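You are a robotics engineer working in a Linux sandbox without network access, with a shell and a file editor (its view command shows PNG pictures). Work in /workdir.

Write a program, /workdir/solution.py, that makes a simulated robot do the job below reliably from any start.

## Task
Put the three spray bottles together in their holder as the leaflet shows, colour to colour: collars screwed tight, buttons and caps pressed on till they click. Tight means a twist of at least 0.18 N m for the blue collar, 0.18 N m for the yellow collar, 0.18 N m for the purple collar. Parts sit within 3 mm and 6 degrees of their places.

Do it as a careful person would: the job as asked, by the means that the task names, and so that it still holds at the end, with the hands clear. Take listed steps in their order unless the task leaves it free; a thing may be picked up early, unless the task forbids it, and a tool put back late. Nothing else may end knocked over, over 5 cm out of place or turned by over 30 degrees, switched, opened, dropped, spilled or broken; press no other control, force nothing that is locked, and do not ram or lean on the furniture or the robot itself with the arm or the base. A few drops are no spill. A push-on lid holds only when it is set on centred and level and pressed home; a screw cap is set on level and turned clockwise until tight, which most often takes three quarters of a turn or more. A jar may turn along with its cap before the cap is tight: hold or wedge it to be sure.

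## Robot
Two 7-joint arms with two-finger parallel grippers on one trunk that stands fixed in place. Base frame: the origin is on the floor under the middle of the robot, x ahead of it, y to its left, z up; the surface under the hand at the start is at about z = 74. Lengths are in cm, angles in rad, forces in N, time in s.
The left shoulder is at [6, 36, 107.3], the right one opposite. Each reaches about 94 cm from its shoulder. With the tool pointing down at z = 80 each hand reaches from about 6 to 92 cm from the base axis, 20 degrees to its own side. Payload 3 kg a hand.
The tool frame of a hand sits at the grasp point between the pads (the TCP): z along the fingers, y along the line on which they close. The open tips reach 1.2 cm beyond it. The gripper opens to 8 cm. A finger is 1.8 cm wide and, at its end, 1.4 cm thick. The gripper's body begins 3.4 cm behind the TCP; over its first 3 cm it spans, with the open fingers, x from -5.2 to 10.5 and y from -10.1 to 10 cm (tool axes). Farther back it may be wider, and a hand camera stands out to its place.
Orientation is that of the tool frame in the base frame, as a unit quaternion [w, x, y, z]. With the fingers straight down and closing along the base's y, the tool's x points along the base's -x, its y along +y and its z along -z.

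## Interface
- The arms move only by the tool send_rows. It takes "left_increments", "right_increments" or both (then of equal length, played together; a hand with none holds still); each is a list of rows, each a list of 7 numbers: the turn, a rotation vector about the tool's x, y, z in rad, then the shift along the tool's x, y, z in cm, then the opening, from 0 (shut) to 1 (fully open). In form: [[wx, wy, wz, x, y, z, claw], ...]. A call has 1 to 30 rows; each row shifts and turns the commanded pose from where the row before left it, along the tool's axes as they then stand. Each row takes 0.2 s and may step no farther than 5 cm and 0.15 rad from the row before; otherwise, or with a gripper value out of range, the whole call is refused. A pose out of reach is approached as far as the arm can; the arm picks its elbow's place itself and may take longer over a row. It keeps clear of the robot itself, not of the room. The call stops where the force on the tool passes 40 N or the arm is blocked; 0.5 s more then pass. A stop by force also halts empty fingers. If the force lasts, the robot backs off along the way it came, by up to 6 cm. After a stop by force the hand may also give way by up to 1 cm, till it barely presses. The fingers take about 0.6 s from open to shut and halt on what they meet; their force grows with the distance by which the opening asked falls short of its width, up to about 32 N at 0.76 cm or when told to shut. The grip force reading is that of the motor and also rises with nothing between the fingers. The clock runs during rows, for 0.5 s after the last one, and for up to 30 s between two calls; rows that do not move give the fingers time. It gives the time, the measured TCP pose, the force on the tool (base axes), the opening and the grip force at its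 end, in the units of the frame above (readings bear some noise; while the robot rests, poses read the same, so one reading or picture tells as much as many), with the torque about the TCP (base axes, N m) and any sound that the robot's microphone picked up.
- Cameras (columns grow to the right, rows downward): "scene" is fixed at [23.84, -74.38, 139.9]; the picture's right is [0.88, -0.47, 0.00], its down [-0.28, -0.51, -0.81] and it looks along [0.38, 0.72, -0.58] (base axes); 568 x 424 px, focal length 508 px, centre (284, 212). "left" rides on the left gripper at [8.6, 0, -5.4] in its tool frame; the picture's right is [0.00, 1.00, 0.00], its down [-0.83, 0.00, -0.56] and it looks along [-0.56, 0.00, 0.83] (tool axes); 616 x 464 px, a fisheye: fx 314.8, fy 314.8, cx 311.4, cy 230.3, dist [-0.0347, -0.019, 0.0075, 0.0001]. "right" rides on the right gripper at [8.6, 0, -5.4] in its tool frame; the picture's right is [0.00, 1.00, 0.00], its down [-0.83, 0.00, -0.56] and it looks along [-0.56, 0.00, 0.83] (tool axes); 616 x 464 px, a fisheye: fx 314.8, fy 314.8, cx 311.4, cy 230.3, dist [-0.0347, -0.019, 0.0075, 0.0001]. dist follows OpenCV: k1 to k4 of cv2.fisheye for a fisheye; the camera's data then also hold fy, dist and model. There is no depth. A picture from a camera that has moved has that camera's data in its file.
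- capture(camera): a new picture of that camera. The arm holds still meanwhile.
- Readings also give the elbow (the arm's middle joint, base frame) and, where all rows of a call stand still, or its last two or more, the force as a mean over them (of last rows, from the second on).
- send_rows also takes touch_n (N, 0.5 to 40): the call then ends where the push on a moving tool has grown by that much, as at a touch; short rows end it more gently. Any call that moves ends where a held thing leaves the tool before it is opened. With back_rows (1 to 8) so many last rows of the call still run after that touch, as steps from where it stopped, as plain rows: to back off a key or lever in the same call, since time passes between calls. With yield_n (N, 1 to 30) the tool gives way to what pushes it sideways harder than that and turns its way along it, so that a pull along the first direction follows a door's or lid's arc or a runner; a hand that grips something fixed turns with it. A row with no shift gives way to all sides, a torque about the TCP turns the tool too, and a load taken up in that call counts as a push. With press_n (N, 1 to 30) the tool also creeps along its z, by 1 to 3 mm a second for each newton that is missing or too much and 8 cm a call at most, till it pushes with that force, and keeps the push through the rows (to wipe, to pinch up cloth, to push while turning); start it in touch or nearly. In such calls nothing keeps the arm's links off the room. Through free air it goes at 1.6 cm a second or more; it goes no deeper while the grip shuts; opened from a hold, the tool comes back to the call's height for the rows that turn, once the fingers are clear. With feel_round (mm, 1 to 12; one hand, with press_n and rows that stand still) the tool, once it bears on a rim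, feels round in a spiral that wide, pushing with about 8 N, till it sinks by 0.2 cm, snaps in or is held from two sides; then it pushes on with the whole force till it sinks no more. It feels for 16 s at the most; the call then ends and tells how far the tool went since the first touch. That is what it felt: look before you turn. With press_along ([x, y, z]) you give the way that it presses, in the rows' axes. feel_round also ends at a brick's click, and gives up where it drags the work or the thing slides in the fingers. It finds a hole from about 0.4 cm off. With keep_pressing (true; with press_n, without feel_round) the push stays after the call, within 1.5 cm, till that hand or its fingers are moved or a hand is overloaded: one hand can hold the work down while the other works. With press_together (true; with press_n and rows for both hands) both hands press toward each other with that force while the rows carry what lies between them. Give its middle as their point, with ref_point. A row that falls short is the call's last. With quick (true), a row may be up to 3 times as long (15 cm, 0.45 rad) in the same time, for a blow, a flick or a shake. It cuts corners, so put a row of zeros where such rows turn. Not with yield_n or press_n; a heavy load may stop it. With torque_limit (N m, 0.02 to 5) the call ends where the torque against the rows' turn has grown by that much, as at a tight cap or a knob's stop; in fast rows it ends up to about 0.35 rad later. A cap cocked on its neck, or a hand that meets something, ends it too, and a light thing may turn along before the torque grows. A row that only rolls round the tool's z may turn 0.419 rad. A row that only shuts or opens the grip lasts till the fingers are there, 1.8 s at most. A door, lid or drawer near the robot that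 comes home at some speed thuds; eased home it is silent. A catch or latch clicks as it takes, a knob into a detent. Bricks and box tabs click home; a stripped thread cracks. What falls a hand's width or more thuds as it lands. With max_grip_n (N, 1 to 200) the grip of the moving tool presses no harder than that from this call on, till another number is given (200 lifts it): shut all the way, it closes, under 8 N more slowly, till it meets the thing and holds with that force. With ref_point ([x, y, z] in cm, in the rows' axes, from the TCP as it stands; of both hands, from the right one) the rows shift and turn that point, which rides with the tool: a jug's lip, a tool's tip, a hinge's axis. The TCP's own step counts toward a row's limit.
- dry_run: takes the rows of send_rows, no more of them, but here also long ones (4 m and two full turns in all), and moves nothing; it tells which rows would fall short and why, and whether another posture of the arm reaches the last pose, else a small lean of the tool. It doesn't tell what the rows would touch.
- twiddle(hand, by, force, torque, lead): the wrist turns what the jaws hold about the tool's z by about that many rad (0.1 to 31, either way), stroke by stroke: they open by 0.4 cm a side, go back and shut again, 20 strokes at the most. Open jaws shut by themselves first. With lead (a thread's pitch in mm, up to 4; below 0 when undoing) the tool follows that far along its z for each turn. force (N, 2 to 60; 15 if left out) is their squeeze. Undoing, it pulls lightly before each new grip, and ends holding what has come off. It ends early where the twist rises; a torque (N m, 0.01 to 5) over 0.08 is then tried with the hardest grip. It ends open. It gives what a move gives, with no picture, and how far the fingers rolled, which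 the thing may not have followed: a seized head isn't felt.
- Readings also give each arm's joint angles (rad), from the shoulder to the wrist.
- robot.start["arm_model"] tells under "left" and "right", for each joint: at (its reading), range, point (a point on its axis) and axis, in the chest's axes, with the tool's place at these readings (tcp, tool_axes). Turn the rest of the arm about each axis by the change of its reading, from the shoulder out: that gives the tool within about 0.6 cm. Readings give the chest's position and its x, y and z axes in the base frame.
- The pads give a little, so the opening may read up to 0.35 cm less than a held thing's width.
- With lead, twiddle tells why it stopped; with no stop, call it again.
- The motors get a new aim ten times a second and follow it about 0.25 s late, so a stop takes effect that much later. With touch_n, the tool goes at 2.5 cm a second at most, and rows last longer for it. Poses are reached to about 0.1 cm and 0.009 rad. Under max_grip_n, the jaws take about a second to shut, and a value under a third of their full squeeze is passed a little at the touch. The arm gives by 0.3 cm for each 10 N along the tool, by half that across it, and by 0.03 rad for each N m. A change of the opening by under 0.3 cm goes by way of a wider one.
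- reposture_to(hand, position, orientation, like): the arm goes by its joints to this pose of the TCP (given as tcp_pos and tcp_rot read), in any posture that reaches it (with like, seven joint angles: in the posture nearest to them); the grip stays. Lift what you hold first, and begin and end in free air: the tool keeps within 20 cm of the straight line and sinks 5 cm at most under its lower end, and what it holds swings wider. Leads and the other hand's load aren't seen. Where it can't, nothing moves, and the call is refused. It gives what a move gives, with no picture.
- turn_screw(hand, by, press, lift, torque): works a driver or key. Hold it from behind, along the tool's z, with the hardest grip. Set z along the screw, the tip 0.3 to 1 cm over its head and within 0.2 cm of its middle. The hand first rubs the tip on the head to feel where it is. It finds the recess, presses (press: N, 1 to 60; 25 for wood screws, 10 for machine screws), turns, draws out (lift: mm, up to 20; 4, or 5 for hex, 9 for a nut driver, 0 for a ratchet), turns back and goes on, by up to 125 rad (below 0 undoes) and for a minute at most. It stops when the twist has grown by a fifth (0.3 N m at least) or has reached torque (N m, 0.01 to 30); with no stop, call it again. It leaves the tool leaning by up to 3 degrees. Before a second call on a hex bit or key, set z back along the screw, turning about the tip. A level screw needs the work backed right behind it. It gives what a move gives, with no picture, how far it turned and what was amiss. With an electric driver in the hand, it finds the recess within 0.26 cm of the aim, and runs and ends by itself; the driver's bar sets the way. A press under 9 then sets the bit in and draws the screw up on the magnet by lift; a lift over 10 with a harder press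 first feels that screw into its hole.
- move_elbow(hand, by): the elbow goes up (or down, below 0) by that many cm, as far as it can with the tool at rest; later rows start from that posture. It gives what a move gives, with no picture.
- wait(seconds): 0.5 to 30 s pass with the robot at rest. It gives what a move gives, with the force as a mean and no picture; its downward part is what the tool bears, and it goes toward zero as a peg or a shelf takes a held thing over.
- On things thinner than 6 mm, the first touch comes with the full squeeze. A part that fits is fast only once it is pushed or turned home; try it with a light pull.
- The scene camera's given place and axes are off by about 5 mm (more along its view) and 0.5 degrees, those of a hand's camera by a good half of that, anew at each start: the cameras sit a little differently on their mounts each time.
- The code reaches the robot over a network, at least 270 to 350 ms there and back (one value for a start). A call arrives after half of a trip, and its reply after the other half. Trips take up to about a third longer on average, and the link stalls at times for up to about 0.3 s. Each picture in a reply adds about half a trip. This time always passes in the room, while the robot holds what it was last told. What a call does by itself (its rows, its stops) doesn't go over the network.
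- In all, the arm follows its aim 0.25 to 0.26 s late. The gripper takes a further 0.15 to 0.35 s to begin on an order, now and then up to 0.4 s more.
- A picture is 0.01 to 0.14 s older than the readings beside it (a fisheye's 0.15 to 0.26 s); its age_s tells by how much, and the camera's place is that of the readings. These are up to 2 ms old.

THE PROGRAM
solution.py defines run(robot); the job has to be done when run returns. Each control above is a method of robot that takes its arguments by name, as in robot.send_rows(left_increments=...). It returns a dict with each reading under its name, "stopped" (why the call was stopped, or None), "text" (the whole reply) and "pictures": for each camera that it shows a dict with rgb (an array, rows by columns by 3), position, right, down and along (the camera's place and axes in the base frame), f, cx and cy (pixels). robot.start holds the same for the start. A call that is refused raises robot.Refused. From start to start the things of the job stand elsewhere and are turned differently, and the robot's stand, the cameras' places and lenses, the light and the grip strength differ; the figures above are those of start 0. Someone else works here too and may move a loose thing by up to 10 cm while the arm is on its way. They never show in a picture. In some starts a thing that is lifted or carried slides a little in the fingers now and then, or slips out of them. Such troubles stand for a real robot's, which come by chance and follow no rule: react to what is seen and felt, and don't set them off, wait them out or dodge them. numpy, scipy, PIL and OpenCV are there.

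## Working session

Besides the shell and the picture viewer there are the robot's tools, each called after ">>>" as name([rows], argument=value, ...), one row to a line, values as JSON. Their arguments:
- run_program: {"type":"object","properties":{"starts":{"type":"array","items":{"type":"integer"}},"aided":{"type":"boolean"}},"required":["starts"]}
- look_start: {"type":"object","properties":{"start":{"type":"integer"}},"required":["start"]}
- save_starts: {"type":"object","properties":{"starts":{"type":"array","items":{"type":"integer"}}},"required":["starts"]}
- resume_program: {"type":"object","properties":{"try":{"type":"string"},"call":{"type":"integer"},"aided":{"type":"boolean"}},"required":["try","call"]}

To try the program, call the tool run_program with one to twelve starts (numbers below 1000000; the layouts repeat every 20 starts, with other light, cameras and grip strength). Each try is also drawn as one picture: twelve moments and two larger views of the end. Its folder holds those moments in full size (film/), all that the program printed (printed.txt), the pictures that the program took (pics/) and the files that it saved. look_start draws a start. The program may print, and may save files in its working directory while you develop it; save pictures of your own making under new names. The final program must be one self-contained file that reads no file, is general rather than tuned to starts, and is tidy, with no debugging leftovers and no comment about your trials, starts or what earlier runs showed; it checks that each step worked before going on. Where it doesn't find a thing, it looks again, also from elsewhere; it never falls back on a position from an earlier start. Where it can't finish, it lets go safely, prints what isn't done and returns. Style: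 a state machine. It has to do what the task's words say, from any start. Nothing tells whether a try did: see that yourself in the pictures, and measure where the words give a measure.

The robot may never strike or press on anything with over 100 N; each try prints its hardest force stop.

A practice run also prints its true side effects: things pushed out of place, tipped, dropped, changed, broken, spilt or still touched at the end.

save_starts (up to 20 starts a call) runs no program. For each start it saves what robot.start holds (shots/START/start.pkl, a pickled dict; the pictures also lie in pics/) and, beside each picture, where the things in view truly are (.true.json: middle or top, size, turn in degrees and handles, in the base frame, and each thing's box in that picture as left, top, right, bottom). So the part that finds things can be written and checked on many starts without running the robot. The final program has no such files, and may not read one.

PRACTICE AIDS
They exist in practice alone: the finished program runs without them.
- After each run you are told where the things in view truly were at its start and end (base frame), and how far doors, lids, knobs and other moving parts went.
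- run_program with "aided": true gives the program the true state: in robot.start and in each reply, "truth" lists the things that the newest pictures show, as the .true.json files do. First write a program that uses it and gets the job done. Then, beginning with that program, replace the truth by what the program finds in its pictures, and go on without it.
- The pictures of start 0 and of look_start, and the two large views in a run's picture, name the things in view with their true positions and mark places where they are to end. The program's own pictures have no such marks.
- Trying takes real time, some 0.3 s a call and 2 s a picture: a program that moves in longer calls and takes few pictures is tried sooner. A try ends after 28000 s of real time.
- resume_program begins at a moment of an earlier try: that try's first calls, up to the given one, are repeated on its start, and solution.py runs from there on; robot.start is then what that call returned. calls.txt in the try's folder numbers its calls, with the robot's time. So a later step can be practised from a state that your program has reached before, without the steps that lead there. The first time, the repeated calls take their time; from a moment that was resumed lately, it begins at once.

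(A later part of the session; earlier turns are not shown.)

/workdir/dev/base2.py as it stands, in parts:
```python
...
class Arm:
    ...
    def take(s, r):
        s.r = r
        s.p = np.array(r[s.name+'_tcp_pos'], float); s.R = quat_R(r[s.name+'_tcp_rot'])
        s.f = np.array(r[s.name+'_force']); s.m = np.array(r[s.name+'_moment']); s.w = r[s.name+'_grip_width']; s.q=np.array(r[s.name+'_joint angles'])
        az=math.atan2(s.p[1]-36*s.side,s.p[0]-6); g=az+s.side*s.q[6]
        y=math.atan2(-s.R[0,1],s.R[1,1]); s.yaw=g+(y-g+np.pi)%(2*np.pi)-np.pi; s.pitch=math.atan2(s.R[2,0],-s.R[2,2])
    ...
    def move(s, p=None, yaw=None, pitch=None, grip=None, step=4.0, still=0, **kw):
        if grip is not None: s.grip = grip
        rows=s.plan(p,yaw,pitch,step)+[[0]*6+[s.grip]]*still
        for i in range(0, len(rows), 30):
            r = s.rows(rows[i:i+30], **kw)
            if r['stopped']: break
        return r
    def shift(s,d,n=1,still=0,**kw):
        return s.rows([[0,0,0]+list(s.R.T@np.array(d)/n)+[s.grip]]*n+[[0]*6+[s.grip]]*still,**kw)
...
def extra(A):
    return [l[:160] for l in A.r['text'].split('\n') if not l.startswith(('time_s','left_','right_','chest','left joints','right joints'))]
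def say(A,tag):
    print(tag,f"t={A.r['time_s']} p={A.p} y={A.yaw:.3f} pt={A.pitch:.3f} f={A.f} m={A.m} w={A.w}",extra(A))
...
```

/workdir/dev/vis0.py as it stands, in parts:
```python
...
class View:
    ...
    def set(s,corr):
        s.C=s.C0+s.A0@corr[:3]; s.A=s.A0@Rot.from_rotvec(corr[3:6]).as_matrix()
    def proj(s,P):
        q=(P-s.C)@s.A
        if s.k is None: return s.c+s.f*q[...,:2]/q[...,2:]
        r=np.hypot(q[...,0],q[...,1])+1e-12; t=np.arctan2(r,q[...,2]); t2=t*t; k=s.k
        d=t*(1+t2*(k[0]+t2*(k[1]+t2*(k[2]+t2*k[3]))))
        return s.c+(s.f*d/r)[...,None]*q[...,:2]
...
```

View /tmp/a.png

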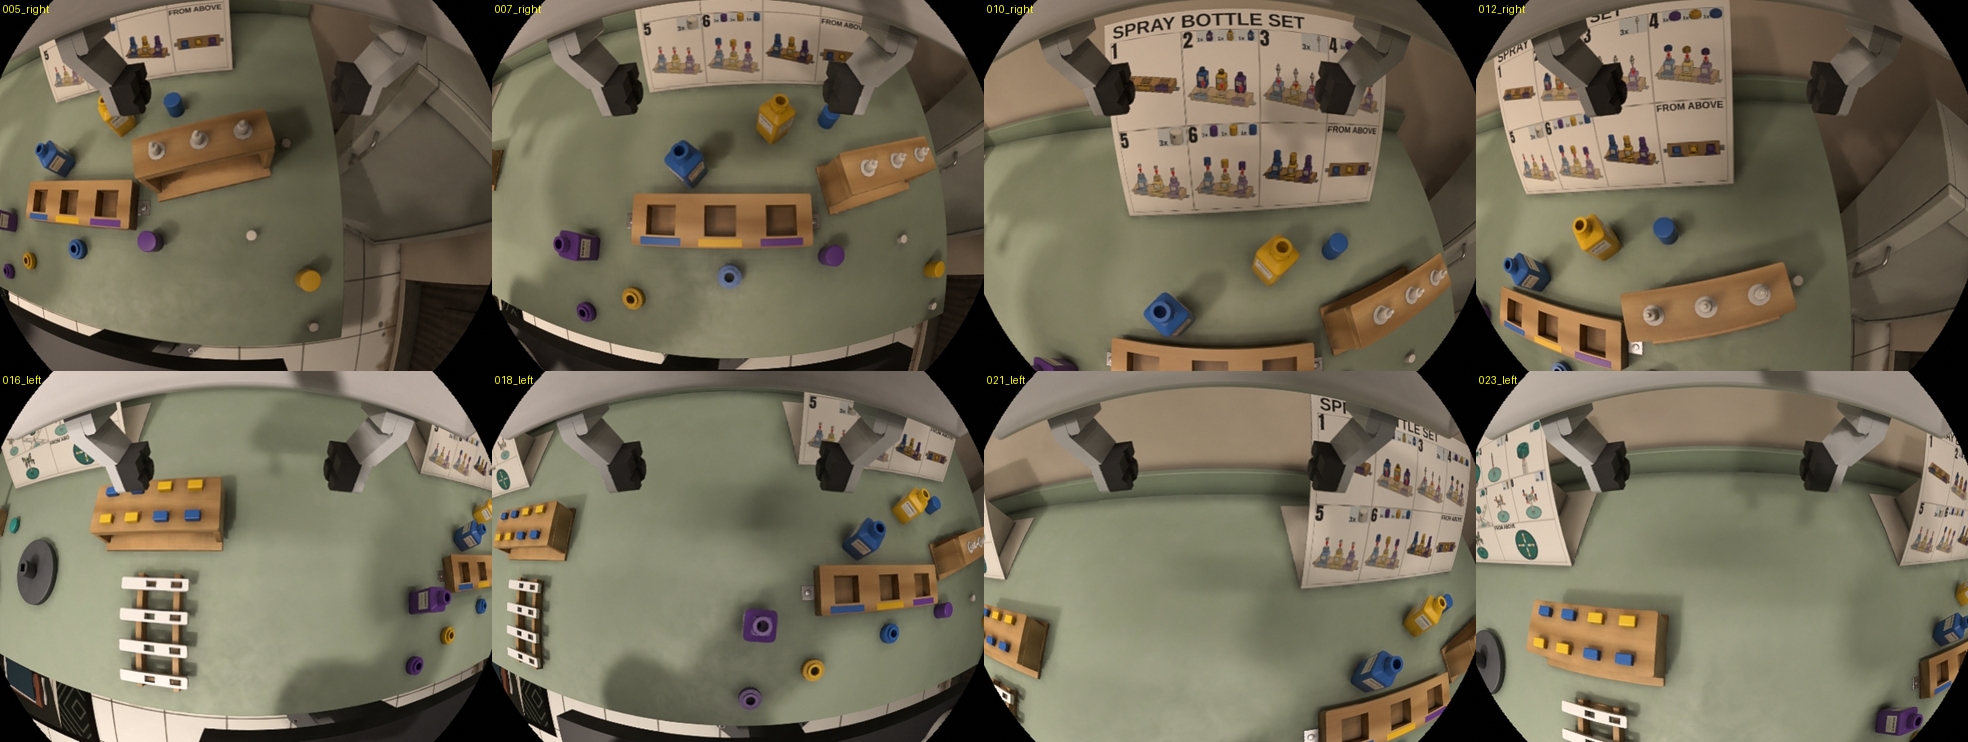

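>>> run_program(starts=[10,11,12,13,14,15,16,17,18,19], aided=true)

```text
start 10: the program ran to its end; ended at 32 s after 20 calls; force stops 0; side effects: none; picture: runs/009_start10/film.png
truly, at the start (base frame, cm): blue bottle middle [57.8, 22.5, 78.6], turned 95.0 degrees; spray pump middle [57.6, -27.3, 80.9], turned -87.0 degrees; yellow bottle middle [66.3, 33.9, 78.6], turned 79.0 degrees; spray pump middle [57.9, -32.8, 80.9], turned -87.0 degrees; purple bottle middle [45.2, 47.4, 78.6], turned -13.0 degrees; spray pump middle [58.2, -38.3, 80.9], turned -87.0 degrees; blue collar middle [32.3, 9.6, 75.1], turned -7.0 degrees; spray button middle [34.8, -11.2, 74.7], turned 85.0 degrees; blue cap middle [43.5, -2.4, 75.8], turned -24.0 degrees; yellow collar middle [42.7, 23.2, 75.1], turned 105.0 degrees; spray button middle [60.2, -12.7, 74.7], turned -80.0 degrees; yellow cap middle [44.0, -19.4, 75.8], turned 112.0 degrees; purple collar middle [48.5, 34.9, 75.1], turned 162.0 degrees; spray button middle [56.8, -17.1, 74.7], turned -146.0 degrees; purple cap middle [67.1, -35.8, 75.8], turned -139.0 degrees; spray leaflet middle [75.6, -0.4, 87.3], turned -95.0 degrees
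truly, at the end (base frame, cm): blue bottle middle [57.8, 22.5, 78.6], turned 95.0 degrees; spray pump middle [57.6, -27.3, 80.9], turned -87.0 degrees; yellow bottle middle [66.3, 33.9, 78.6], turned 79.0 degrees; spray pump middle [57.9, -32.8, 80.9], turned -87.0 degrees; purple bottle middle [45.2, 47.4, 78.6], turned -13.0 degrees; spray pump middle [58.2, -38.3, 80.9], turned -87.0 degrees; blue collar middle [32.3, 9.6, 75.1], turned -7.0 degrees; spray button middle [34.8, -11.2, 74.7], turned 85.0 degrees; blue cap middle [43.5, -2.4, 75.8], turned -24.0 degrees; yellow collar middle [42.7, 23.2, 75.1], turned 105.0 degrees; spray button middle [60.2, -12.7, 74.7], turned -80.0 degrees; yellow cap middle [44.0, -19.4, 75.8], turned 112.0 degrees; purple collar middle [48.5, 34.9, 75.1], turned 162.0 degrees; spray button middle [56.8, -17.1, 74.7], turned -146.0 degrees; purple cap middle [67.1, -35.8, 75.8], turned -139.0 degrees; blue sock peg middle [56.4, 59.1, 78.8], turned -90.0 degrees

start 11: the program ran to its end; ended at 32 s after 20 calls; force stops 0; side effects: none; picture: runs/009_start11/film.png
truly, at the start (base frame, cm): blue bottle middle [51.5, 29.0, 78.6], turned -145.0 degrees; spray pump middle [49.1, -29.9, 80.9], turned -115.0 degrees; yellow bottle middle [43.5, 13.9, 78.6], turned 138.0 degrees; spray pump middle [46.8, -34.9, 80.9], turned -115.0 degrees; purple bottle middle [34.1, 13.1, 78.6], turned 48.0 degrees; spray pump middle [44.4, -39.9, 80.9], turned -115.0 degrees; blue collar middle [41.0, 22.4, 75.1], turned -21.0 degrees; spray button middle [55.3, 5.7, 74.7], turned -50.0 degrees; blue cap middle [57.8, -20.0, 75.8], turned 4.0 degrees; yellow collar middle [67.4, 11.7, 75.1], turned -27.0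 degrees; spray button middle [32.5, -3.9, 74.7], turned 67.0 degrees; yellow cap middle [34.7, -14.4, 75.8], turned -154.0 degrees; purple collar middle [38.9, 38.7, 75.1], turned 44.0 degrees; spray button middle [53.5, -4.6, 74.7], turned -95.0 degrees; purple cap middle [68.1, -13.9, 75.8], turned -53.0 degrees; blue sock peg middle [56.4, 59.1, 78.8], turned -90.0 degrees
truly, at the end (base frame, cm): blue bottle middle [51.5, 29.0, 78.6], turned -145.0 degrees; spray pump middle [49.1, -29.9, 80.9], turned -115.0 degrees; yellow bottle middle [43.5, 13.9, 78.6], turned 138.0 degrees; spray pump middle [46.8, -34.9, 80.9], turned -115.0 degrees; purple bottle middle [34.1, 13.1, 78.6], turned 48.0 degrees; spray pump middle [44.4, -39.9, 80.9], turned -115.0 degrees; blue collar middle [41.0, 22.4, 75.1], turned -21.0 degrees; spray button middle [55.3, 5.7, 74.7], turned -50.0 degrees; blue cap middle [57.8, -20.0, 75.8], turned 4.0 degrees; yellow collar middle [67.4, 11.7, 75.1], turned -27.0 degrees; spray button middle [32.5, -3.9, 74.7], turned 67.0 degrees; yellow cap middle [34.7, -14.4, 75.8], turned -154.0 degrees; purple collar middle [38.9, 38.7, 75.1], turned 44.0 degrees; spray button middle [53.5, -4.6, 74.7], turned -95.0 degrees; purple cap middle [68.1, -13.9, 75.8], turned -53.0 degrees; pump stand middle [46.8, -34.9, 78.8], turned -115.0 degrees

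start 12: the program ran to its end; ended at 31 s after 20 calls; force stops 0; side effects: none; picture: runs/009_start12/film.png
truly, at the start (base frame, cm): blue bottle middle [41.8, 3.6, 78.6], turned 70.0 degrees; spray pump middle [53.9, -30.0, 80.9], turned -87.0 degrees; yellow bottle middle [58.2, 11.5, 78.6], turned -130.0 degrees; spray pump middle [54.2, -35.5, 80.9], turned -87.0 degrees; purple bottle middle [37.6, 26.4, 78.6], turned 57.0 degrees; spray pump middle [54.5, -40.9, 80.9], turned -87.0 degrees; blue collar middle [54.4, -4.1, 75.1], turned 161.0 degrees; spray button middle [41.2, -17.9, 74.7], turned 88.0 degrees; blue cap middle [58.6, -20.3, 75.8], turned 110.0 degrees; yellow collar middle [38.6, 18.9, 75.1], turned -152.0 degrees; spray button middle [42.3, -43.8, 74.7], turned -79.0 degrees; yellow cap middle [45.2, -29.7, 75.8], turned 161.0 degrees; purple collar middle [34.5, -13.2, 75.1], turned 74.0 degrees; spray button middle [32.0, -31.6, 74.7], turned 99.0 degrees; purple cap middle [40.9, -37.7, 75.8], turned -165.0 degrees; pump stand middle [54.2, -35.5, 78.8], turned -87.0 degrees
truly, at the end (base frame, cm): blue bottle middle [41.8, 3.6, 78.6], turned 70.0 degrees; spray pump middle [53.9, -30.0, 80.9], turned -87.0 degrees; yellow bottle middle [58.2, 11.5, 78.6], turned -130.0 degrees; spray pump middle [54.2, -35.5, 80.9], turned -87.0 degrees; purple bottle middle [37.6, 26.4, 78.6], turned 57.0 degrees; spray pump middle [54.5, -40.9, 80.9], turned -87.0 degrees; blue collar middle [54.4, -4.1, 75.1], turned 161.0 degrees; spray button middle [41.2, -17.9, 74.7], turned 88.0 degrees; blue cap middle [58.6, -20.3, 75.8], turned 110.0 degrees; yellow collar middle [38.6, 18.9, 75.1], turned -152.0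 degrees; spray button middle [42.3, -43.8, 74.7], turned -79.0 degrees; yellow cap middle [45.2, -29.7, 75.8], turned 161.0 degrees; purple collar middle [34.5, -13.2, 75.1], turned 74.0 degrees; spray button middle [32.0, -31.6, 74.7], turned 99.0 degrees; purple cap middle [40.9, -37.7, 75.8], turned -165.0 degrees; blue sock peg middle [56.4, 54.1, 78.8], turned -90.0 degrees

start 13: the program ran to its end; ended at 31 s after 20 calls; force stops 0; side effects: none; picture: runs/009_start13/film.png
truly, at the start (base frame, cm): blue bottle middle [58.6, 36.7, 78.6], turned 85.0 degrees; spray pump middle [66.2, -28.1, 80.9], turned -70.0 degrees; yellow bottle middle [82.0, 16.1, 78.6], turned -49.0 degrees; spray pump middle [68.0, -33.3, 80.9], turned -70.0 degrees; purple bottle middle [60.6, 25.4, 78.6], turned -2.0 degrees; spray pump middle [69.9, -38.5, 80.9], turned -70.0 degrees; blue collar middle [40.2, 15.5, 75.1], turned -95.0 degrees; spray button middle [43.1, -33.0, 74.7], turned 16.0 degrees; blue cap middle [36.5, -21.3, 75.8], turned -40.0 degrees; yellow collar middle [45.2, 0.3, 75.1], turned 172.0 degrees; spray button middle [43.5, -38.5, 74.7], turned 105.0 degrees; yellow cap middle [56.5, -38.2, 75.8], turned 103.0 degrees; purple collar middle [67.1, 4.3, 75.1], turned 102.0 degrees; spray button middle [47.9, -12.1, 74.7], turned -93.0 degrees; purple cap middle [46.8, 7.4, 75.8], turned 41.0 degrees; pump stand middle [68.0, -33.3, 78.8], turned -70.0 degrees
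truly, at the end (base frame, cm): blue bottle middle [58.6, 36.7, 78.6], turned 85.0 degrees; spray pump middle [66.2, -28.1, 80.9], turned -70.0 degrees; yellow bottle middle [82.0, 16.1, 78.6], turned -49.0 degrees; spray pump middle [68.0, -33.3, 80.9], turned -70.0 degrees; purple bottle middle [60.6, 25.4, 78.6], turned -2.0 degrees; spray pump middle [69.9, -38.5, 80.9], turned -70.0 degrees; blue collar middle [40.2, 15.5, 75.1], turned -95.0 degrees; spray button middle [43.1, -33.0, 74.7], turned 16.0 degrees; blue cap middle [36.5, -21.3, 75.8], turned -40.0 degrees; yellow collar middle [45.2, 0.3, 75.1], turned 172.0 degrees; spray button middle [43.5, -38.5, 74.7], turned 105.0 degrees; yellow cap middle [56.5, -38.2, 75.8], turned 103.0 degrees; purple collar middle [67.1, 4.3, 75.1], turned 102.0 degrees; spray button middle [47.9, -12.1, 74.7], turned -93.0 degrees; purple cap middle [46.8, 7.4, 75.8], turned 41.0 degrees; dryer arm middle [42.9, 60.4, 75.9], turned -90.0 degrees

start 14: the program ran to its end; ended at 30 s after 20 calls; force stops 0; side effects: none; picture: runs/009_start14/film.png
truly, at the start (base frame, cm): blue bottle middle [47.6, 25.8, 78.6], turned 138.0 degrees; spray pump middle [60.1, -19.1, 80.9], turned -109.0 degrees; yellow bottle middle [28.7, 11.4, 78.6], turned -128.0 degrees; spray pump middle [58.3, -24.3, 80.9], turned -109.0 degrees; purple bottle middle [51.2, 5.1, 78.6], turned -114.0 degrees; spray pump middle [56.5, -29.5, 80.9], turned -109.0 degrees; blue collar middle [62.7, 4.3, 75.1], turned -161.0 degrees; spray button middle [59.2, -9.9, 74.7], turned 135.0 degrees; blue cap middle [34.8, -25.4, 75.8], turned -44.0 degrees; yellow collar middle [33.2, 32.2, 75.1], turned 2.0 degrees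; spray button middle [33.2, -11.3, 74.7], turned -13.0 degrees; yellow cap middle [27.6, -25.4, 75.8], turned 29.0 degrees; purple collar middle [35.1, -3.4, 75.1], turned 62.0 degrees; spray button middle [35.0, -16.5, 74.7], turned 4.0 degrees; purple cap middle [53.3, -4.0, 75.8], turned -161.0 degrees; pump stand middle [58.3, -24.3, 78.8], turned -109.0 degrees
truly, at the end (base frame, cm): blue bottle middle [47.6, 25.8, 78.6], turned 138.0 degrees; spray pump middle [60.1, -19.1, 80.9], turned -109.0 degrees; yellow bottle middle [28.7, 11.4, 78.6], turned -128.0 degrees; spray pump middle [58.3, -24.3, 80.9], turned -109.0 degrees; purple bottle middle [51.2, 5.1, 78.6], turned -114.0 degrees; spray pump middle [56.5, -29.5, 80.9], turned -109.0 degrees; blue collar middle [62.7, 4.3, 75.1], turned -161.0 degrees; spray button middle [59.2, -9.9, 74.7], turned 135.0 degrees; blue cap middle [34.8, -25.4, 75.8], turned -44.0 degrees; yellow collar middle [33.2, 32.2, 75.1], turned 2.0 degrees; spray button middle [33.2, -11.3, 74.7], turned -13.0 degrees; yellow cap middle [27.6, -25.4, 75.8], turned 29.0 degrees; purple collar middle [35.1, -3.4, 75.1], turned 62.0 degrees; spray button middle [35.0, -16.5, 74.7], turned 4.0 degrees; purple cap middle [53.3, -4.0, 75.8], turned -161.0 degrees; blue sock peg middle [51.4, 64.1, 78.8], turned -90.0 degrees

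start 15: the program ran to its end; ended at 31 s after 20 calls; force stops 0; side effects: none; picture: runs/009_start15/film.png
truly, at the start (base frame, cm): blue bottle middle [47.5, 18.2, 78.6], turned -134.0 degrees; spray pump middle [64.4, -40.3, 80.9], turned -84.0 degrees; yellow bottle middle [72.6, -7.8, 78.6], turned 78.0 degrees; spray pump middle [65.0, -45.7, 80.9], turned -84.0 degrees; purple bottle middle [53.4, 7.0, 78.6], turned -163.0 degrees; spray pump middle [65.6, -51.2, 80.9], turned -84.0 degrees; blue collar middle [48.2, -5.9, 75.1], turned -104.0 degrees; spray button middle [53.0, 0.0, 74.7], turned 94.0 degrees; blue cap middle [54.7, -54.3, 75.8], turned -36.0 degrees; yellow collar middle [73.0, 5.4, 75.1], turned 61.0 degrees; spray button middle [49.7, -16.1, 74.7], turned 102.0 degrees; yellow cap middle [48.8, -33.7, 75.8], turned 83.0 degrees; purple collar middle [61.5, 20.3, 75.1], turned 12.0 degrees; spray button middle [74.4, -21.1, 74.7], turned 65.0 degrees; purple cap middle [50.3, -28.1, 75.8], turned -93.0 degrees; pump stand middle [65.0, -45.7, 78.8], turned -84.0 degrees
truly, at the end (base frame, cm): blue bottle middle [47.5, 18.2, 78.6], turned -134.0 degrees; spray pump middle [64.4, -40.3, 80.9], turned -84.0 degrees; yellow bottle middle [72.6, -7.8, 78.6], turned 78.0 degrees; spray pump middle [65.0, -45.7, 80.9], turned -84.0 degrees; purple bottle middle [53.4, 7.0, 78.6], turned -163.0 degrees; spray pump middle [65.6, -51.2, 80.9], turned -84.0 degrees; blue collar middle [48.2, -5.9, 75.1], turned -104.0 degrees; spray button middle [53.0, 0.0, 74.7], turned 94.0 degrees; blue cap middle [54.7, -54.3, 75.8], turned -36.0 degrees; yellow collar middle [73.0, 5.4, 75.1], turned 61.0 degrees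; spray button middle [49.7, -16.1, 74.7], turned 102.0 degrees; yellow cap middle [48.8, -33.7, 75.8], turned 83.0 degrees; purple collar middle [61.5, 20.3, 75.1], turned 12.0 degrees; spray button middle [74.4, -21.1, 74.7], turned 65.0 degrees; purple cap middle [50.3, -28.1, 75.8], turned -93.0 degrees; dryer arm middle [43.1, 55.4, 75.9], turned -90.0 degrees

start 16: the program ran to its end; ended at 31 s after 20 calls; force stops 0; side effects: none; picture: runs/009_start16/film.png
truly, at the start (base frame, cm): blue bottle middle [39.1, 35.8, 78.6], turned 2.0 degrees; spray pump middle [41.8, -21.2, 80.9], turned -60.0 degrees; yellow bottle middle [47.0, 30.6, 78.6], turned 49.0 degrees; spray pump middle [44.5, -25.9, 80.9], turned -60.0 degrees; purple bottle middle [32.7, 23.5, 78.6], turned 106.0 degrees; spray pump middle [47.3, -30.7, 80.9], turned -60.0 degrees; blue collar middle [33.0, 13.4, 75.1], turned -89.0 degrees; spray button middle [39.0, -4.9, 74.7], turned 30.0 degrees; blue cap middle [64.3, -36.1, 75.8], turned -4.0 degrees; yellow collar middle [35.1, 43.7, 75.1], turned 71.0 degrees; spray button middle [37.7, 14.1, 74.7], turned -3.0 degrees; yellow cap middle [72.1, -18.2, 75.8], turned -150.0 degrees; purple collar middle [51.9, 45.1, 75.1], turned 79.0 degrees; spray button middle [33.0, 7.1, 74.7], turned 36.0 degrees; purple cap middle [58.6, -21.1, 75.8], turned 81.0 degrees; blue sock peg middle [51.4, 64.1, 78.8], turned -90.0 degrees
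truly, at the end (base frame, cm): blue bottle middle [39.1, 35.8, 78.6], turned 2.0 degrees; spray pump middle [41.8, -21.2, 80.9], turned -60.0 degrees; yellow bottle middle [47.0, 30.6, 78.6], turned 49.0 degrees; spray pump middle [44.5, -25.9, 80.9], turned -60.0 degrees; purple bottle middle [32.7, 23.5, 78.6], turned 106.0 degrees; spray pump middle [47.3, -30.7, 80.9], turned -60.0 degrees; blue collar middle [33.0, 13.4, 75.1], turned -89.0 degrees; spray button middle [39.0, -4.9, 74.7], turned 30.0 degrees; blue cap middle [64.3, -36.1, 75.8], turned -4.0 degrees; yellow collar middle [35.1, 43.7, 75.1], turned 71.0 degrees; spray button middle [37.7, 14.1, 74.7], turned -3.0 degrees; yellow cap middle [72.1, -18.2, 75.8], turned -150.0 degrees; purple collar middle [51.9, 45.1, 75.1], turned 79.0 degrees; spray button middle [33.0, 7.1, 74.7], turned 36.0 degrees; purple cap middle [58.6, -21.1, 75.8], turned 81.0 degrees; blue sock peg middle [51.4, 64.1, 78.8], turned -90.0 degrees

start 17: the program ran to its end; ended at 33 s after 20 calls; force stops 0; side effects: none; picture: runs/009_start17/film.png
truly, at the start (base frame, cm): blue bottle middle [58.9, 23.9, 78.6], turned 38.0 degrees; spray pump middle [70.0, -25.7, 80.9], turned -91.0 degrees; yellow bottle middle [66.6, 14.6, 78.6], turned -104.0 degrees; spray pump middle [69.9, -31.2, 80.9], turned -91.0 degrees; purple bottle middle [66.8, 22.8, 78.6], turned 126.0 degrees; spray pump middle [69.8, -36.7, 80.9], turned -91.0 degrees; blue collar middle [65.2, -6.2, 75.1], turned -151.0 degrees; spray button middle [72.1, -15.6, 74.7], turned -165.0 degrees; blue cap middle [72.1, -6.9, 75.8], turned 84.0 degrees; yellow collar middle [53.0, -2.1, 75.1], turned 67.0 degrees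; spray button middle [48.4, -14.5, 74.7], turned 112.0 degrees; yellow cap middle [54.4, -31.9, 75.8], turned -21.0 degrees; purple collar middle [78.4, 35.8, 75.1], turned 52.0 degrees; spray button middle [43.0, -12.1, 74.7], turned 131.0 degrees; purple cap middle [64.8, -17.0, 75.8], turned 23.0 degrees; pump stand middle [69.9, -31.2, 78.8], turned -91.0 degrees
truly, at the end (base frame, cm): blue bottle middle [58.9, 23.9, 78.6], turned 38.0 degrees; spray pump middle [70.0, -25.7, 80.9], turned -91.0 degrees; yellow bottle middle [66.6, 14.6, 78.6], turned -104.0 degrees; spray pump middle [69.9, -31.2, 80.9], turned -91.0 degrees; purple bottle middle [66.8, 22.8, 78.6], turned 126.0 degrees; spray pump middle [69.8, -36.7, 80.9], turned -91.0 degrees; blue collar middle [65.2, -6.2, 75.1], turned -151.0 degrees; spray button middle [72.1, -15.6, 74.7], turned -165.0 degrees; blue cap middle [72.1, -6.9, 75.8], turned 84.0 degrees; yellow collar middle [53.0, -2.1, 75.1], turned 67.0 degrees; spray button middle [48.4, -14.5, 74.7], turned 112.0 degrees; yellow cap middle [54.4, -31.9, 75.8], turned -21.0 degrees; purple collar middle [78.4, 35.8, 75.1], turned 52.0 degrees; spray button middle [43.0, -12.1, 74.7], turned 131.0 degrees; purple cap middle [64.8, -17.0, 75.8], turned 23.0 degrees; dryer arm middle [43.1, 65.4, 75.9], turned -90.0 degrees

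start 18: the program ran to its end; ended at 29 s after 20 calls; force stops 0; side effects: none; picture: runs/009_start18/film.png
truly, at the start (base frame, cm): blue bottle middle [55.2, 51.9, 78.6], turned -138.0 degrees; spray pump middle [53.1, -18.2, 80.9], turned -85.0 degrees; yellow bottle middle [56.9, 44.4, 78.6], turned 126.0 degrees; spray pump middle [53.6, -23.6, 80.9], turned -85.0 degrees; purple bottle middle [64.4, 24.0, 78.6], turned -97.0 degrees; spray pump middle [54.0, -29.1, 80.9], turned -85.0 degrees; blue collar middle [69.3, 7.0, 75.1], turned -24.0 degrees; spray button middle [64.1, -14.2, 74.7], turned -67.0 degrees; blue cap middle [40.3, -29.5, 75.8], turned -39.0 degrees; yellow collar middle [37.9, 30.8, 75.1], turned 130.0 degrees; spray button middle [49.0, -37.8, 74.7], turned -133.0 degrees; yellow cap middle [60.3, -2.3, 75.8], turned 126.0 degrees; purple collar middle [48.4, 19.7, 75.1], turned 48.0 degrees; spray button middle [70.2, 0.7, 74.7], turned 138.0 degrees; purple cap middle [39.0, -19.9, 75.8], turned 60.0 degrees; pump stand middle [53.6, -23.6, 78.8], turned -85.0 degrees
truly, at the end (base frame, cm): blue bottle middle [55.2, 51.9, 78.6], turned -138.0 degrees; spray pump middle [53.1, -18.2, 80.9], turned -85.0 degrees; yellow bottle middle [56.9, 44.4, 78.6], turned 126.0 degrees; spray pump middle [53.6, -23.6, 80.9], turned -85.0 degrees; purple bottle middle [64.4, 24.0, 78.6], turned -97.0 degrees; spray pump middle [54.0, -29.1, 80.9], turned -85.0 degrees; blue collar middle [69.3, 7.0, 75.1], turned -24.0 degrees; spray button middle [64.1, -14.2, 74.7], turned -67.0 degrees; blue cap middle [40.3, -29.5, 75.8], turned -39.0 degrees; yellow collar middle [37.9, 30.8, 75.1], turned 130.0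 degrees; spray button middle [49.0, -37.8, 74.7], turned -133.0 degrees; yellow cap middle [60.3, -2.3, 75.8], turned 126.0 degrees; purple collar middle [48.4, 19.7, 75.1], turned 48.0 degrees; spray button middle [70.2, 0.7, 74.7], turned 138.0 degrees; purple cap middle [39.0, -19.9, 75.8], turned 60.0 degrees; blue sock peg middle [61.4, 64.1, 78.8], turned -90.0 degrees

start 19: the program ran to its end; ended at 31 s after 20 calls; force stops 0; side effects: none; picture: runs/009_start19/film.png
truly, at the start (base frame, cm): blue bottle middle [50.0, -2.5, 78.6], turned -94.0 degrees; spray pump middle [54.7, -16.5, 80.9], turned -73.0 degrees; yellow bottle middle [33.2, -3.1, 78.6], turned -138.0 degrees; spray pump middle [56.3, -21.7, 80.9], turned -73.0 degrees; purple bottle middle [41.0, 39.4, 78.6], turned 82.0 degrees; spray pump middle [57.9, -27.0, 80.9], turned -73.0 degrees; blue collar middle [55.4, 4.3, 75.1], turned -118.0 degrees; spray button middle [31.5, -35.6, 74.7], turned 166.0 degrees; blue cap middle [35.8, -12.7, 75.8], turned 158.0 degrees; yellow collar middle [35.7, 25.7, 75.1], turned 162.0 degrees; spray button middle [35.7, -34.5, 74.7], turned 54.0 degrees; yellow cap middle [37.9, 5.2, 75.8], turned 1.0 degrees; purple collar middle [31.8, 5.7, 75.1], turned -11.0 degrees; spray button middle [49.6, -9.2, 74.7], turned 49.0 degrees; purple cap middle [45.1, -24.8, 75.8], turned -140.0 degrees; pump stand middle [56.3, -21.7, 78.8], turned -73.0 degrees
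truly, at the end (base frame, cm): blue bottle middle [50.0, -2.5, 78.6], turned -94.0 degrees; spray pump middle [54.7, -16.5, 80.9], turned -73.0 degrees; yellow bottle middle [33.2, -3.1, 78.6], turned -138.0 degrees; spray pump middle [56.3, -21.7, 80.9], turned -73.0 degrees; purple bottle middle [41.0, 39.4, 78.6], turned 82.0 degrees; spray pump middle [57.9, -27.0, 80.9], turned -73.0 degrees; blue collar middle [55.4, 4.3, 75.1], turned -118.0 degrees; spray button middle [31.5, -35.6, 74.7], turned 166.0 degrees; blue cap middle [35.8, -12.7, 75.8], turned 158.0 degrees; yellow collar middle [35.7, 25.7, 75.1], turned 162.0 degrees; spray button middle [35.7, -34.5, 74.7], turned 54.0 degrees; yellow cap middle [37.9, 5.2, 75.8], turned 1.0 degrees; purple collar middle [31.8, 5.7, 75.1], turned -11.0 degrees; spray button middle [49.6, -9.2, 74.7], turned 49.0 degrees; purple cap middle [45.1, -24.8, 75.8], turned -140.0 degrees; blue sock peg middle [51.4, 59.1, 78.8], turned -90.0 degrees
```

```bash
cd /workdir; cp dev/base2.py solution.py; cat >> solution.py <<'E'
def run(robot):
    R = Arm(robot,'right'); L = Arm(robot,'left')
    R.move([42,-48,106],0,0)
    L.move([55,27,100],-2.8,0); say(L,'a')
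    for pt in (0.7,0.9,1.0,1.1,1.2,1.3):
        L.move([58,27,83],-3.1,pt,grip=0.4)
        L.shift([0,0,-9],9,touch_n=3); print(pt,round(L.pitch,3),L.p,L.q,'depth',round(L.p[2]-74,2),'finger',round(1.2*math.cos(pt)+.9*math.sin(pt),2),'x of corner',round((L.p[2]-74+3.4*math.cos(L.pitch))/math.sin(L.pitch),2),L.m,str(L.r['stopped'])[:60])
        L.shift([0,0,4],2)
    L.move([55,27,90],-1.5,0)
    for pt in (-0.3,-0.4,-0.5,-0.7):
        L.move([55,27,84],-1.5,pt,grip=0.4)
        L.shift([0,0,-10],9,touch_n=3); print(pt,round(L.pitch,3),L.p,'depth',round(L.p[2]-74,2),str(L.r['stopped'])[:60])
        L.shift([0,0,4],2)
E
```

```text
(no output)
```

>>> run_program(starts=[3], aided=true)

```text
start 3: the program ran to its end; ended at 76 s after 33 calls; force stops 0; side effects: none; picture: runs/010_start3/film.png
truly, at the start (base frame, cm): blue bottle middle [51.7, -7.2, 78.6], turned 50.0 degrees; spray pump middle [49.4, -31.3, 80.9], turned -77.0 degrees; yellow bottle middle [59.1, -20.3, 78.6], turned 39.0 degrees; spray pump middle [50.6, -36.6, 80.9], turned -77.0 degrees; purple bottle middle [38.9, 10.4, 78.6], turned 85.0 degrees; spray pump middle [51.8, -42.0, 80.9], turned -77.0 degrees; blue collar middle [35.9, -13.2, 75.1], turned -55.0 degrees; spray button middle [25.1, -52.6, 74.7], turned -174.0 degrees; blue cap middle [61.3, -30.2, 75.8], turned 43.0 degrees; yellow collar middle [31.5, 1.6, 75.1], turned 40.0 degrees; spray button middle [54.0, -48.9, 74.7], turned 29.0 degrees; yellow cap middle [32.9, -51.3, 75.8], turned -46.0 degrees; purple collar middle [27.3, 11.2, 75.1], turned 134.0 degrees; spray button middle [39.7, -43.2, 74.7], turned 8.0 degrees; purple cap middle [38.4, -28.3, 75.8], turned -38.0 degrees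; pump stand middle [50.6, -36.6, 78.8], turned -77.0 degrees
truly, at the end (base frame, cm): blue bottle middle [51.7, -7.2, 78.6], turned 50.0 degrees; spray pump middle [49.4, -31.3, 80.9], turned -77.0 degrees; yellow bottle middle [59.1, -20.3, 78.6], turned 39.0 degrees; spray pump middle [50.6, -36.6, 80.9], turned -77.0 degrees; purple bottle middle [38.9, 10.4, 78.6], turned 85.0 degrees; spray pump middle [51.8, -42.0, 80.9], turned -77.0 degrees; blue collar middle [35.9, -13.2, 75.1], turned -55.0 degrees; spray button middle [25.1, -52.6, 74.7], turned -174.0 degrees; blue cap middle [61.3, -30.2, 75.8], turned 43.0 degrees; yellow collar middle [31.5, 1.6, 75.1], turned 40.0 degrees; spray button middle [54.0, -48.9, 74.7], turned 29.0 degrees; yellow cap middle [32.9, -51.3, 75.8], turned -46.0 degrees; purple collar middle [27.3, 11.2, 75.1], turned 134.0 degrees; spray button middle [39.7, -43.2, 74.7], turned 8.0 degrees; purple cap middle [38.4, -28.3, 75.8], turned -38.0 degrees; yellow sock peg middle [56.2, 49.1, 78.8], turned -90.0 degrees
a t=7.1 p=[54.99 27.04 99.92] y=-2.800 pt=-0.002 f=[-0.1  0.4 -0.6] m=[-0.01  0.01 -0.01] w=8.0 []
0.7 0.702 [57.99 26.99 75.52] [ 2.239 -0.927 -2.22   2.323 -2.51   0.724 -1.108] depth 1.52 finger 1.5 x of corner 6.37 [-0.04 -0.01 -0.01] stopped in row 9 (left hand): the force on the tool changed 
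0.9 0.898 [58.03 27.08 75.46] [ 2.222 -0.963 -2.22   2.384 -2.789  0.897 -0.922] depth 1.46 finger 1.45 x of corner 4.58 [ 0.01 -0.03 -0.01] stopped in row 9 (left hand): the force on the tool changed 
1.0 1.002 [58.05 27.08 75.96] [ 2.47  -0.764 -2.393  2.405 -2.859  0.937 -0.611] depth 1.96 finger 1.41 x of corner 4.5 [ 0.    0.   -0.02] stopped in row 8 (left hand): the force on the tool changed 
1.1 1.101 [57.97 26.97 77.21] [ 2.852 -0.588 -2.686  2.438 -2.859  0.993 -0.316] depth 3.21 finger 1.35 x of corner 5.33 [-0.02  0.04  0.  ] None
1.2 1.199 [57.83 26.9  81.04] [ 2.855 -0.487 -2.667  2.513 -2.857  1.066 -0.278] depth 7.04 finger 1.27 x of corner 8.88 [0.01 0.01 0.  ] None
1.3 1.274 [57.8  26.81 82.71] [ 2.85  -0.461 -2.649  2.55  -2.864  1.148 -0.265] depth 8.71 finger 1.19 x of corner 10.15 [-0.01  0.02 -0.04] None
-0.3 -0.301 [55.16 27.06 75.44] depth 1.44 stopped in row 9 (left hand): the force on the tool changed 
-0.4 -0.402 [55.04 26.89 75.5 ] depth 1.5 stopped in row 9 (left hand): the force on the tool changed 
-0.5 -0.495 [55.06 26.98 75.52] depth 1.52 stopped in row 9 (left hand): the force on the tool changed 
-0.7 -0.701 [55.03 27.05 76.41] depth 2.41 stopped in row 8 (left hand): the force on the tool changed
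```

```bash
cd /workdir; cat > dev/data.py <<'E'
import pickle, json, glob, numpy as np
def survey(i):
    return pickle.load(open(f'/workdir/runs/{"008" if i<10 else "009"}_start{i}/log.pkl','rb'))
def truth(i):
    T={}
    for f in glob.glob(f'/workdir/shots/{i%20}/pics/*.true.json'):
        for t in json.load(open(f))['things']: T[(t['name'],tuple(t['centre']))]=t
    for l in survey(i%20):
        for t in l['truth'] or []: T[(t['name'],tuple(t['centre']))]=t
    return list(T.values())
E
cat > /tmp/c.py <<'E'
import sys; sys.path.insert(0,'/workdir/dev')
from vis0 import *; from data import *
from PIL import Image
im=np.full((1000,700,3),255,np.uint8); im2=np.full((1000,700,3),255,np.uint8)
col=dict(blue=(0,0,255),yellow=(220,200,0),purple=(160,0,200),white=(0,0,0),wood=(150,70,0),table=(0,160,0))
rng=np.random.default_rng(0)
for i in range(20):
    L=survey(i);T=truth(i)
    if i==0: print(set(t['name'] for t in T))
    for cam in('left','right'):
        V=[View(l['pic']) for l in L if l['cam']==cam]
        def ch(v):
            a=np.log(cv2.GaussianBlur(v.rgb.astype(np.float32),(0,0),.7)+4); return np.dstack([a[...,0]-a[...,1],a[...,2]-a[...,1],a[...,1]])
        C=[ch(v) for v in V]
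        tab=np.median(np.vstack([c[60:260:4,120:500:4].reshape(-1,3) for c in C[:2]]),0)
        for v,c in zip(V,C):
            S=[]
            for t in T:
                n=t['name'].split(); p=np.array(t['centre'],float)
                if n[1] in('cap',): S+=[(n[0],p+rng.uniform(-.6,.6,3)) for k in range(4)]
                if n[1]=='collar': S+=[(n[0],p+rng.uniform(-.6,.6,3)) for k in range(3)]
                if n[1]=='button': S+=[('white',np.r_[p[:2],75.4]),('white',p)]
                if n[1]=='pump': S+=[('white',np.r_[p[:2],84.2])]
                if n[1]=='stand':
                    a=np.radians(t['yaw']); S+=[('wood',np.r_[p[:2]+k*np.array([np.cos(a),np.sin(a)])+rng.uniform(-.5,.5,2),83.7]) for k in(-8,-2.75,2.75,8)]
            S+=[('table',np.r_[rng.uniform(28,60),rng.uniform(-38,38),74]) for k in range(20)]
            for n,p in S:
                u=v.proj(p)
                if np.linalg.norm(u-v.c)>270 or not 10<u[1]<315: continue
                x=c[int(u[1]+.5),int(u[0]+.5)]-tab
                cv2.circle(im,(int(350+x[0]*220),int(330-x[1]*220)),1,col[n],-1)
                cv2.circle(im2,(int(300+x[0]*1400),int(500-x[1]*1400)),2,col[n],-1)
im[330]=128;im[:,350]=128; im2[500]=128; im2[:,300]=128
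for k in range(-3,4): im2[500-140*k,::4]=128; im2[::4,np.clip(300+140*k,0,699)]=128; im[np.clip(330-220*k,0,999),::4]=128; im[::4,np.clip(350+220*k,0,699)]=128
Image.fromarray(np.hstack([im,im2])).save('/tmp/a.png')
E
python3 /tmp/c.py
```

```text
{'dryer arm', 'spray pump', 'yellow collar', 'blue cap', 'purple collar', 'blue sock peg', 'blue collar', 'blue bottle', 'purple bottle', 'spray button', 'purple cap', 'pump stand', 'yellow bottle', 'yellow cap'}
```

View /tmp/a.png

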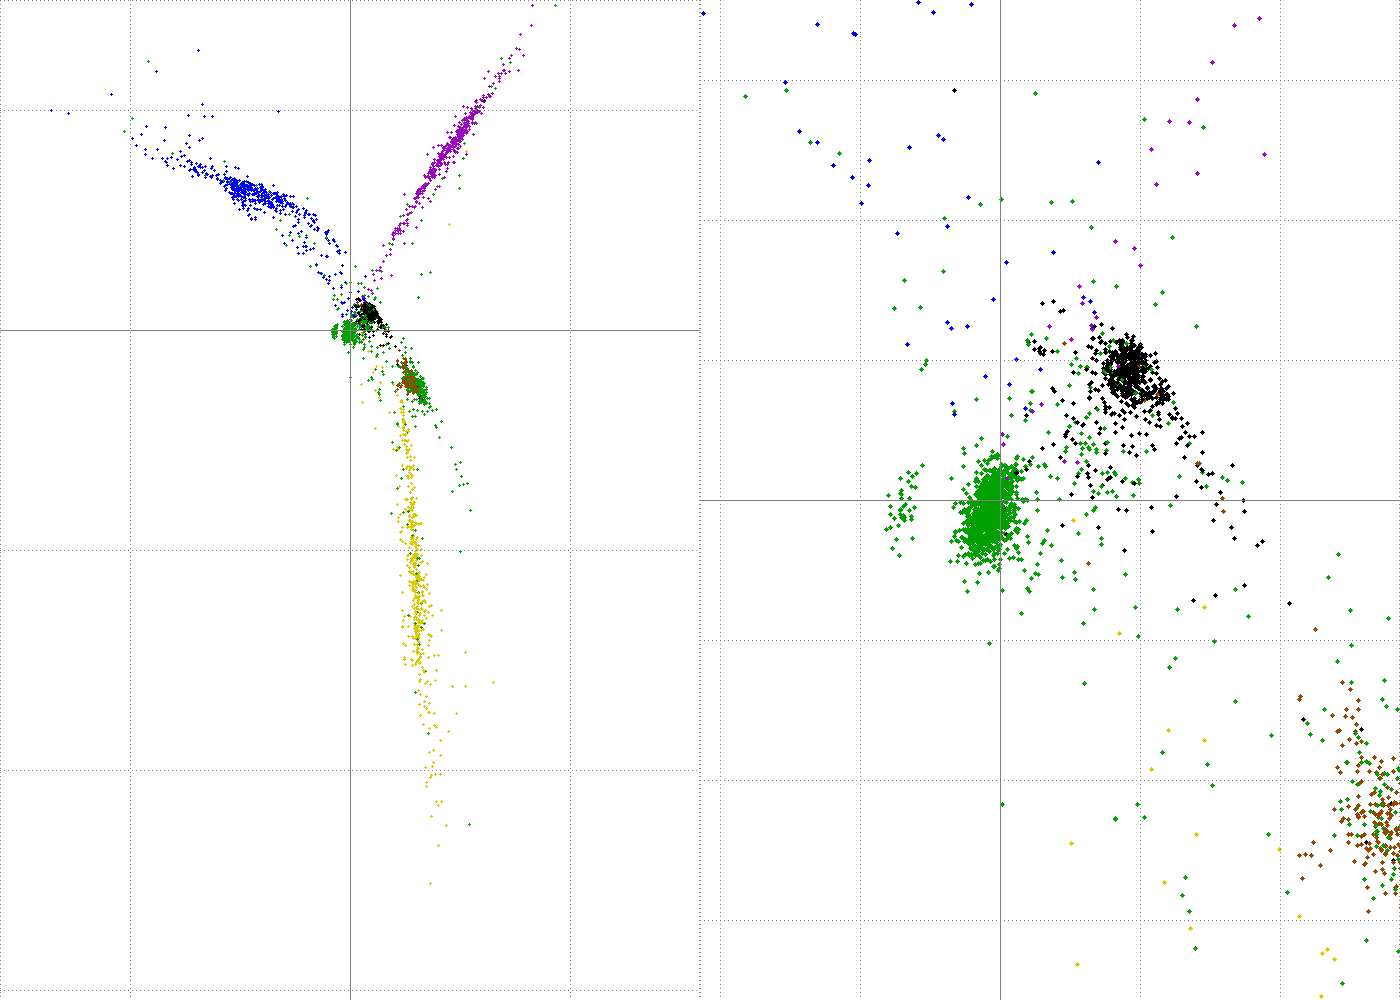

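```bash
cd /workdir; cp dev/base2.py solution.py; cat >> solution.py <<'E'
def run(robot):
    R = Arm(robot,'right'); L = Arm(robot,'left')
    R.move([42,-48,106],0,0)
    L.move([50,30,100],0,0)
    for x,yaw,pt in ((51,0,0),(46,0,0),(42,0,0),(39,0,0),(36,0,0),(36,0,.2),(32,0,.3),(29,0,.4),(46,-1.57,0),(46,-1.57,.3),(60,-1.57,.3),(60,-1.57,.6),(60,0,-.25),(50,0,-.25),(40,-1.0,.35)):
        L.move([x,29,94],yaw,pt); q0=L.q
        L.move([x,29,77],yaw,pt); e=L.p-[x,29,77]; q1=L.q; t=L.r['time_s']
        L.move([x,29,75.7],yaw,pt,touch_n=4); e2=L.p-[x,29,75.7]
        print(x,yaw,pt,np.round(q0,2),np.round(q1,2),np.round(e,2),np.round(e2,2),round(L.r['time_s']-t,1),[s[:50] for s in extra(L)])
        L.move([x,29,94],yaw,pt)
        L.move([50,30,100],0,0)
        if abs(L.q[2])>.5 or abs(L.q[4])>.8:
            print('  odd',L.q); L.take(robot.reposture_to(hand='left',position=[50,30,100],orientation=[0,0,1,0],like=[-.1,0,0,2.2,0,1,.1])); print('  ->',L.q)
E
```

```text
(no output)
```

>>> run_program(starts=[3], aided=true)

```text
start 3: the program ran to its end; ended at 158 s after 78 calls; force stops 0; side effects: none; picture: runs/011_start3/film.png
truly, at the start (base frame, cm): blue bottle middle [51.7, -7.2, 78.6], turned 50.0 degrees; spray pump middle [49.4, -31.3, 80.9], turned -77.0 degrees; yellow bottle middle [59.1, -20.3, 78.6], turned 39.0 degrees; spray pump middle [50.6, -36.6, 80.9], turned -77.0 degrees; purple bottle middle [38.9, 10.4, 78.6], turned 85.0 degrees; spray pump middle [51.8, -42.0, 80.9], turned -77.0 degrees; blue collar middle [35.9, -13.2, 75.1], turned -55.0 degrees; spray button middle [25.1, -52.6, 74.7], turned -174.0 degrees; blue cap middle [61.3, -30.2, 75.8], turned 43.0 degrees; yellow collar middle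 [31.5, 1.6, 75.1], turned 40.0 degrees; spray button middle [54.0, -48.9, 74.7], turned 29.0 degrees; yellow cap middle [32.9, -51.3, 75.8], turned -46.0 degrees; purple collar middle [27.3, 11.2, 75.1], turned 134.0 degrees; spray button middle [39.7, -43.2, 74.7], turned 8.0 degrees; purple cap middle [38.4, -28.3, 75.8], turned -38.0 degrees; pump stand middle [50.6, -36.6, 78.8], turned -77.0 degrees
truly, at the end (base frame, cm): blue bottle middle [51.7, -7.2, 78.6], turned 50.0 degrees; spray pump middle [49.4, -31.3, 80.9], turned -77.0 degrees; yellow bottle middle [59.1, -20.3, 78.6], turned 39.0 degrees; spray pump middle [50.6, -36.6, 80.9], turned -77.0 degrees; purple bottle middle [38.9, 10.4, 78.6], turned 85.0 degrees; spray pump middle [51.8, -42.0, 80.9], turned -77.0 degrees; blue collar middle [35.9, -13.2, 75.1], turned -55.0 degrees; spray button middle [25.1, -52.6, 74.7], turned -174.0 degrees; blue cap middle [61.3, -30.2, 75.8], turned 43.0 degrees; yellow collar middle [31.5, 1.6, 75.1], turned 40.0 degrees; spray button middle [54.0, -48.9, 74.7], turned 29.0 degrees; yellow cap middle [32.9, -51.3, 75.8], turned -46.0 degrees; purple collar middle [27.3, 11.2, 75.1], turned 134.0 degrees; spray button middle [39.7, -43.2, 74.7], turned 8.0 degrees; purple cap middle [38.4, -28.3, 75.8], turned -38.0 degrees; blue sock peg middle [51.4, 49.1, 78.8], turned -90.0 degrees
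51 0 0 [ 0.33 -0.06 -0.17  2.52 -0.02  0.68  0.17] [ 0.27  0.4  -0.09  2.5   0.15  0.24  0.04] [ 0.06  0.11 -0.06] [ 0.07  0.   -0.03] 1.4 []
46 0 0 [ 0.33 -0.21 -0.16  2.69 -0.05  0.66  0.22] [ 0.31  0.34 -0.09  2.65  0.22  0.16  0.  ] [0.13 0.   0.01] [ 0.02 -0.01 -0.06] 1.5 []
42 0 0 [ 0.37 -0.33 -0.2   2.8  -0.11  0.66  0.27] [ 0.32  0.28 -0.07  2.77  0.23  0.09  0.03] [-0.04 -0.34  0.06] [-0.03  0.12  0.04] 1.5 []
39 0 0 [ 0.4  -0.44 -0.23  2.89 -0.16  0.68  0.32] [ 0.32  0.25 -0.04  2.86  0.31  0.04 -0.03] [0.06 0.05 0.01] [0.01 0.01 0.  ] 1.4 []
36 0 0 [ 0.52 -0.55 -0.35  2.97 -0.29  0.71  0.44] [ 0.42  0.23 -0.    2.9   0.72  0.01 -0.31] [0.09 0.01 0.03] [-0.08  0.03  0.08] 1.4 []
  odd [ 0.768 -0.281 -0.637  2.519 -0.213  0.859  0.293]
  -> [ 0.024 -0.216  0.11   2.508  0.03   0.85   0.113]
36 0 0.2 [ 0.09 -0.41  0.13  2.84  0.12  0.91  0.12] [0.09 0.2  0.13 2.84 0.05 0.3  0.16] [-0.05 -0.13  0.23] [ 0.12  0.03 -0.02] 1.5 []
32 0 0.3 [ 0.1  -0.49  0.14  2.89  0.15  1.03  0.12] [0.09 0.18 0.14 2.89 0.12 0.37 0.11] [ 0.08  0.2  -0.1 ] [ 0.03 -0.1   0.07] 1.3 []
29 0 0.4 [ 0.11 -0.53  0.14  2.92  0.17  1.14  0.12] [0.1  0.16 0.15 2.92 0.18 0.46 0.09] [-0.04  0.06  0.02] [ 0.2  -0.04  0.07] 1.3 []
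46 -1.57 0 [ 0.21 -0.2  -0.04  2.68 -0.01  0.66 -1.39] [ 0.19  0.34 -0.01  2.67  0.03  0.14 -1.42] [-0.2  -0.09 -0.25] [-0.05  0.    0.15] 1.3 []
46 -1.57 0.3 [ 0.12 -0.16  0.14  2.62 -0.38  0.79 -1.03] [ 0.13  0.34  0.05  2.56 -0.84  0.43 -0.6 ] [ 0.03 -0.08  0.13] [-0.12 -0.13  0.  ] 1.4 []
60 -1.57 0.3 [ 0.04  0.2   0.16  2.17 -0.42  0.88 -1.08] [ 0.09  0.56  0.07  2.13 -0.63  0.59 -0.87] [-0.06  0.07  0.18] [ 0.02 -0.04 -0.05] 1.6 []
60 -1.57 0.6 [ 0.12  0.27  0.18  2.09 -0.71  1.11 -0.84] [ 0.16  0.63  0.1   2.02 -0.88  0.89 -0.61] [ 0.19 -0.01 -0.07] [-0.07 -0.04 -0.01] 1.3 []
60 0 -0.25 [-0.01  0.1   0.13  2.4  -0.12  0.39  0.23] [ 0.13  0.54 -0.04  2.35 -0.3   0.01  0.39] [-0.1   0.04  0.25] [-0.02  0.12 -0.07] 1.4 []
50 0 -0.25 [-0.03 -0.16  0.19  2.72 -0.04  0.33  0.2 ] [ 0.37  0.44 -0.34  2.6  -0.77 -0.17  0.86] [-0.03 -0.12  0.08] [0.05 0.01 0.01] 1.5 []
40 -1.0 0.35 [-0.06 -0.24  0.37  2.67 -0.17  0.97 -0.61] [-0.08  0.29  0.28  2.65 -0.66  0.56 -0.17] [-0.19 -0.04  0.14] [ 0.11  0.07 -0.11] 1.4 []
```

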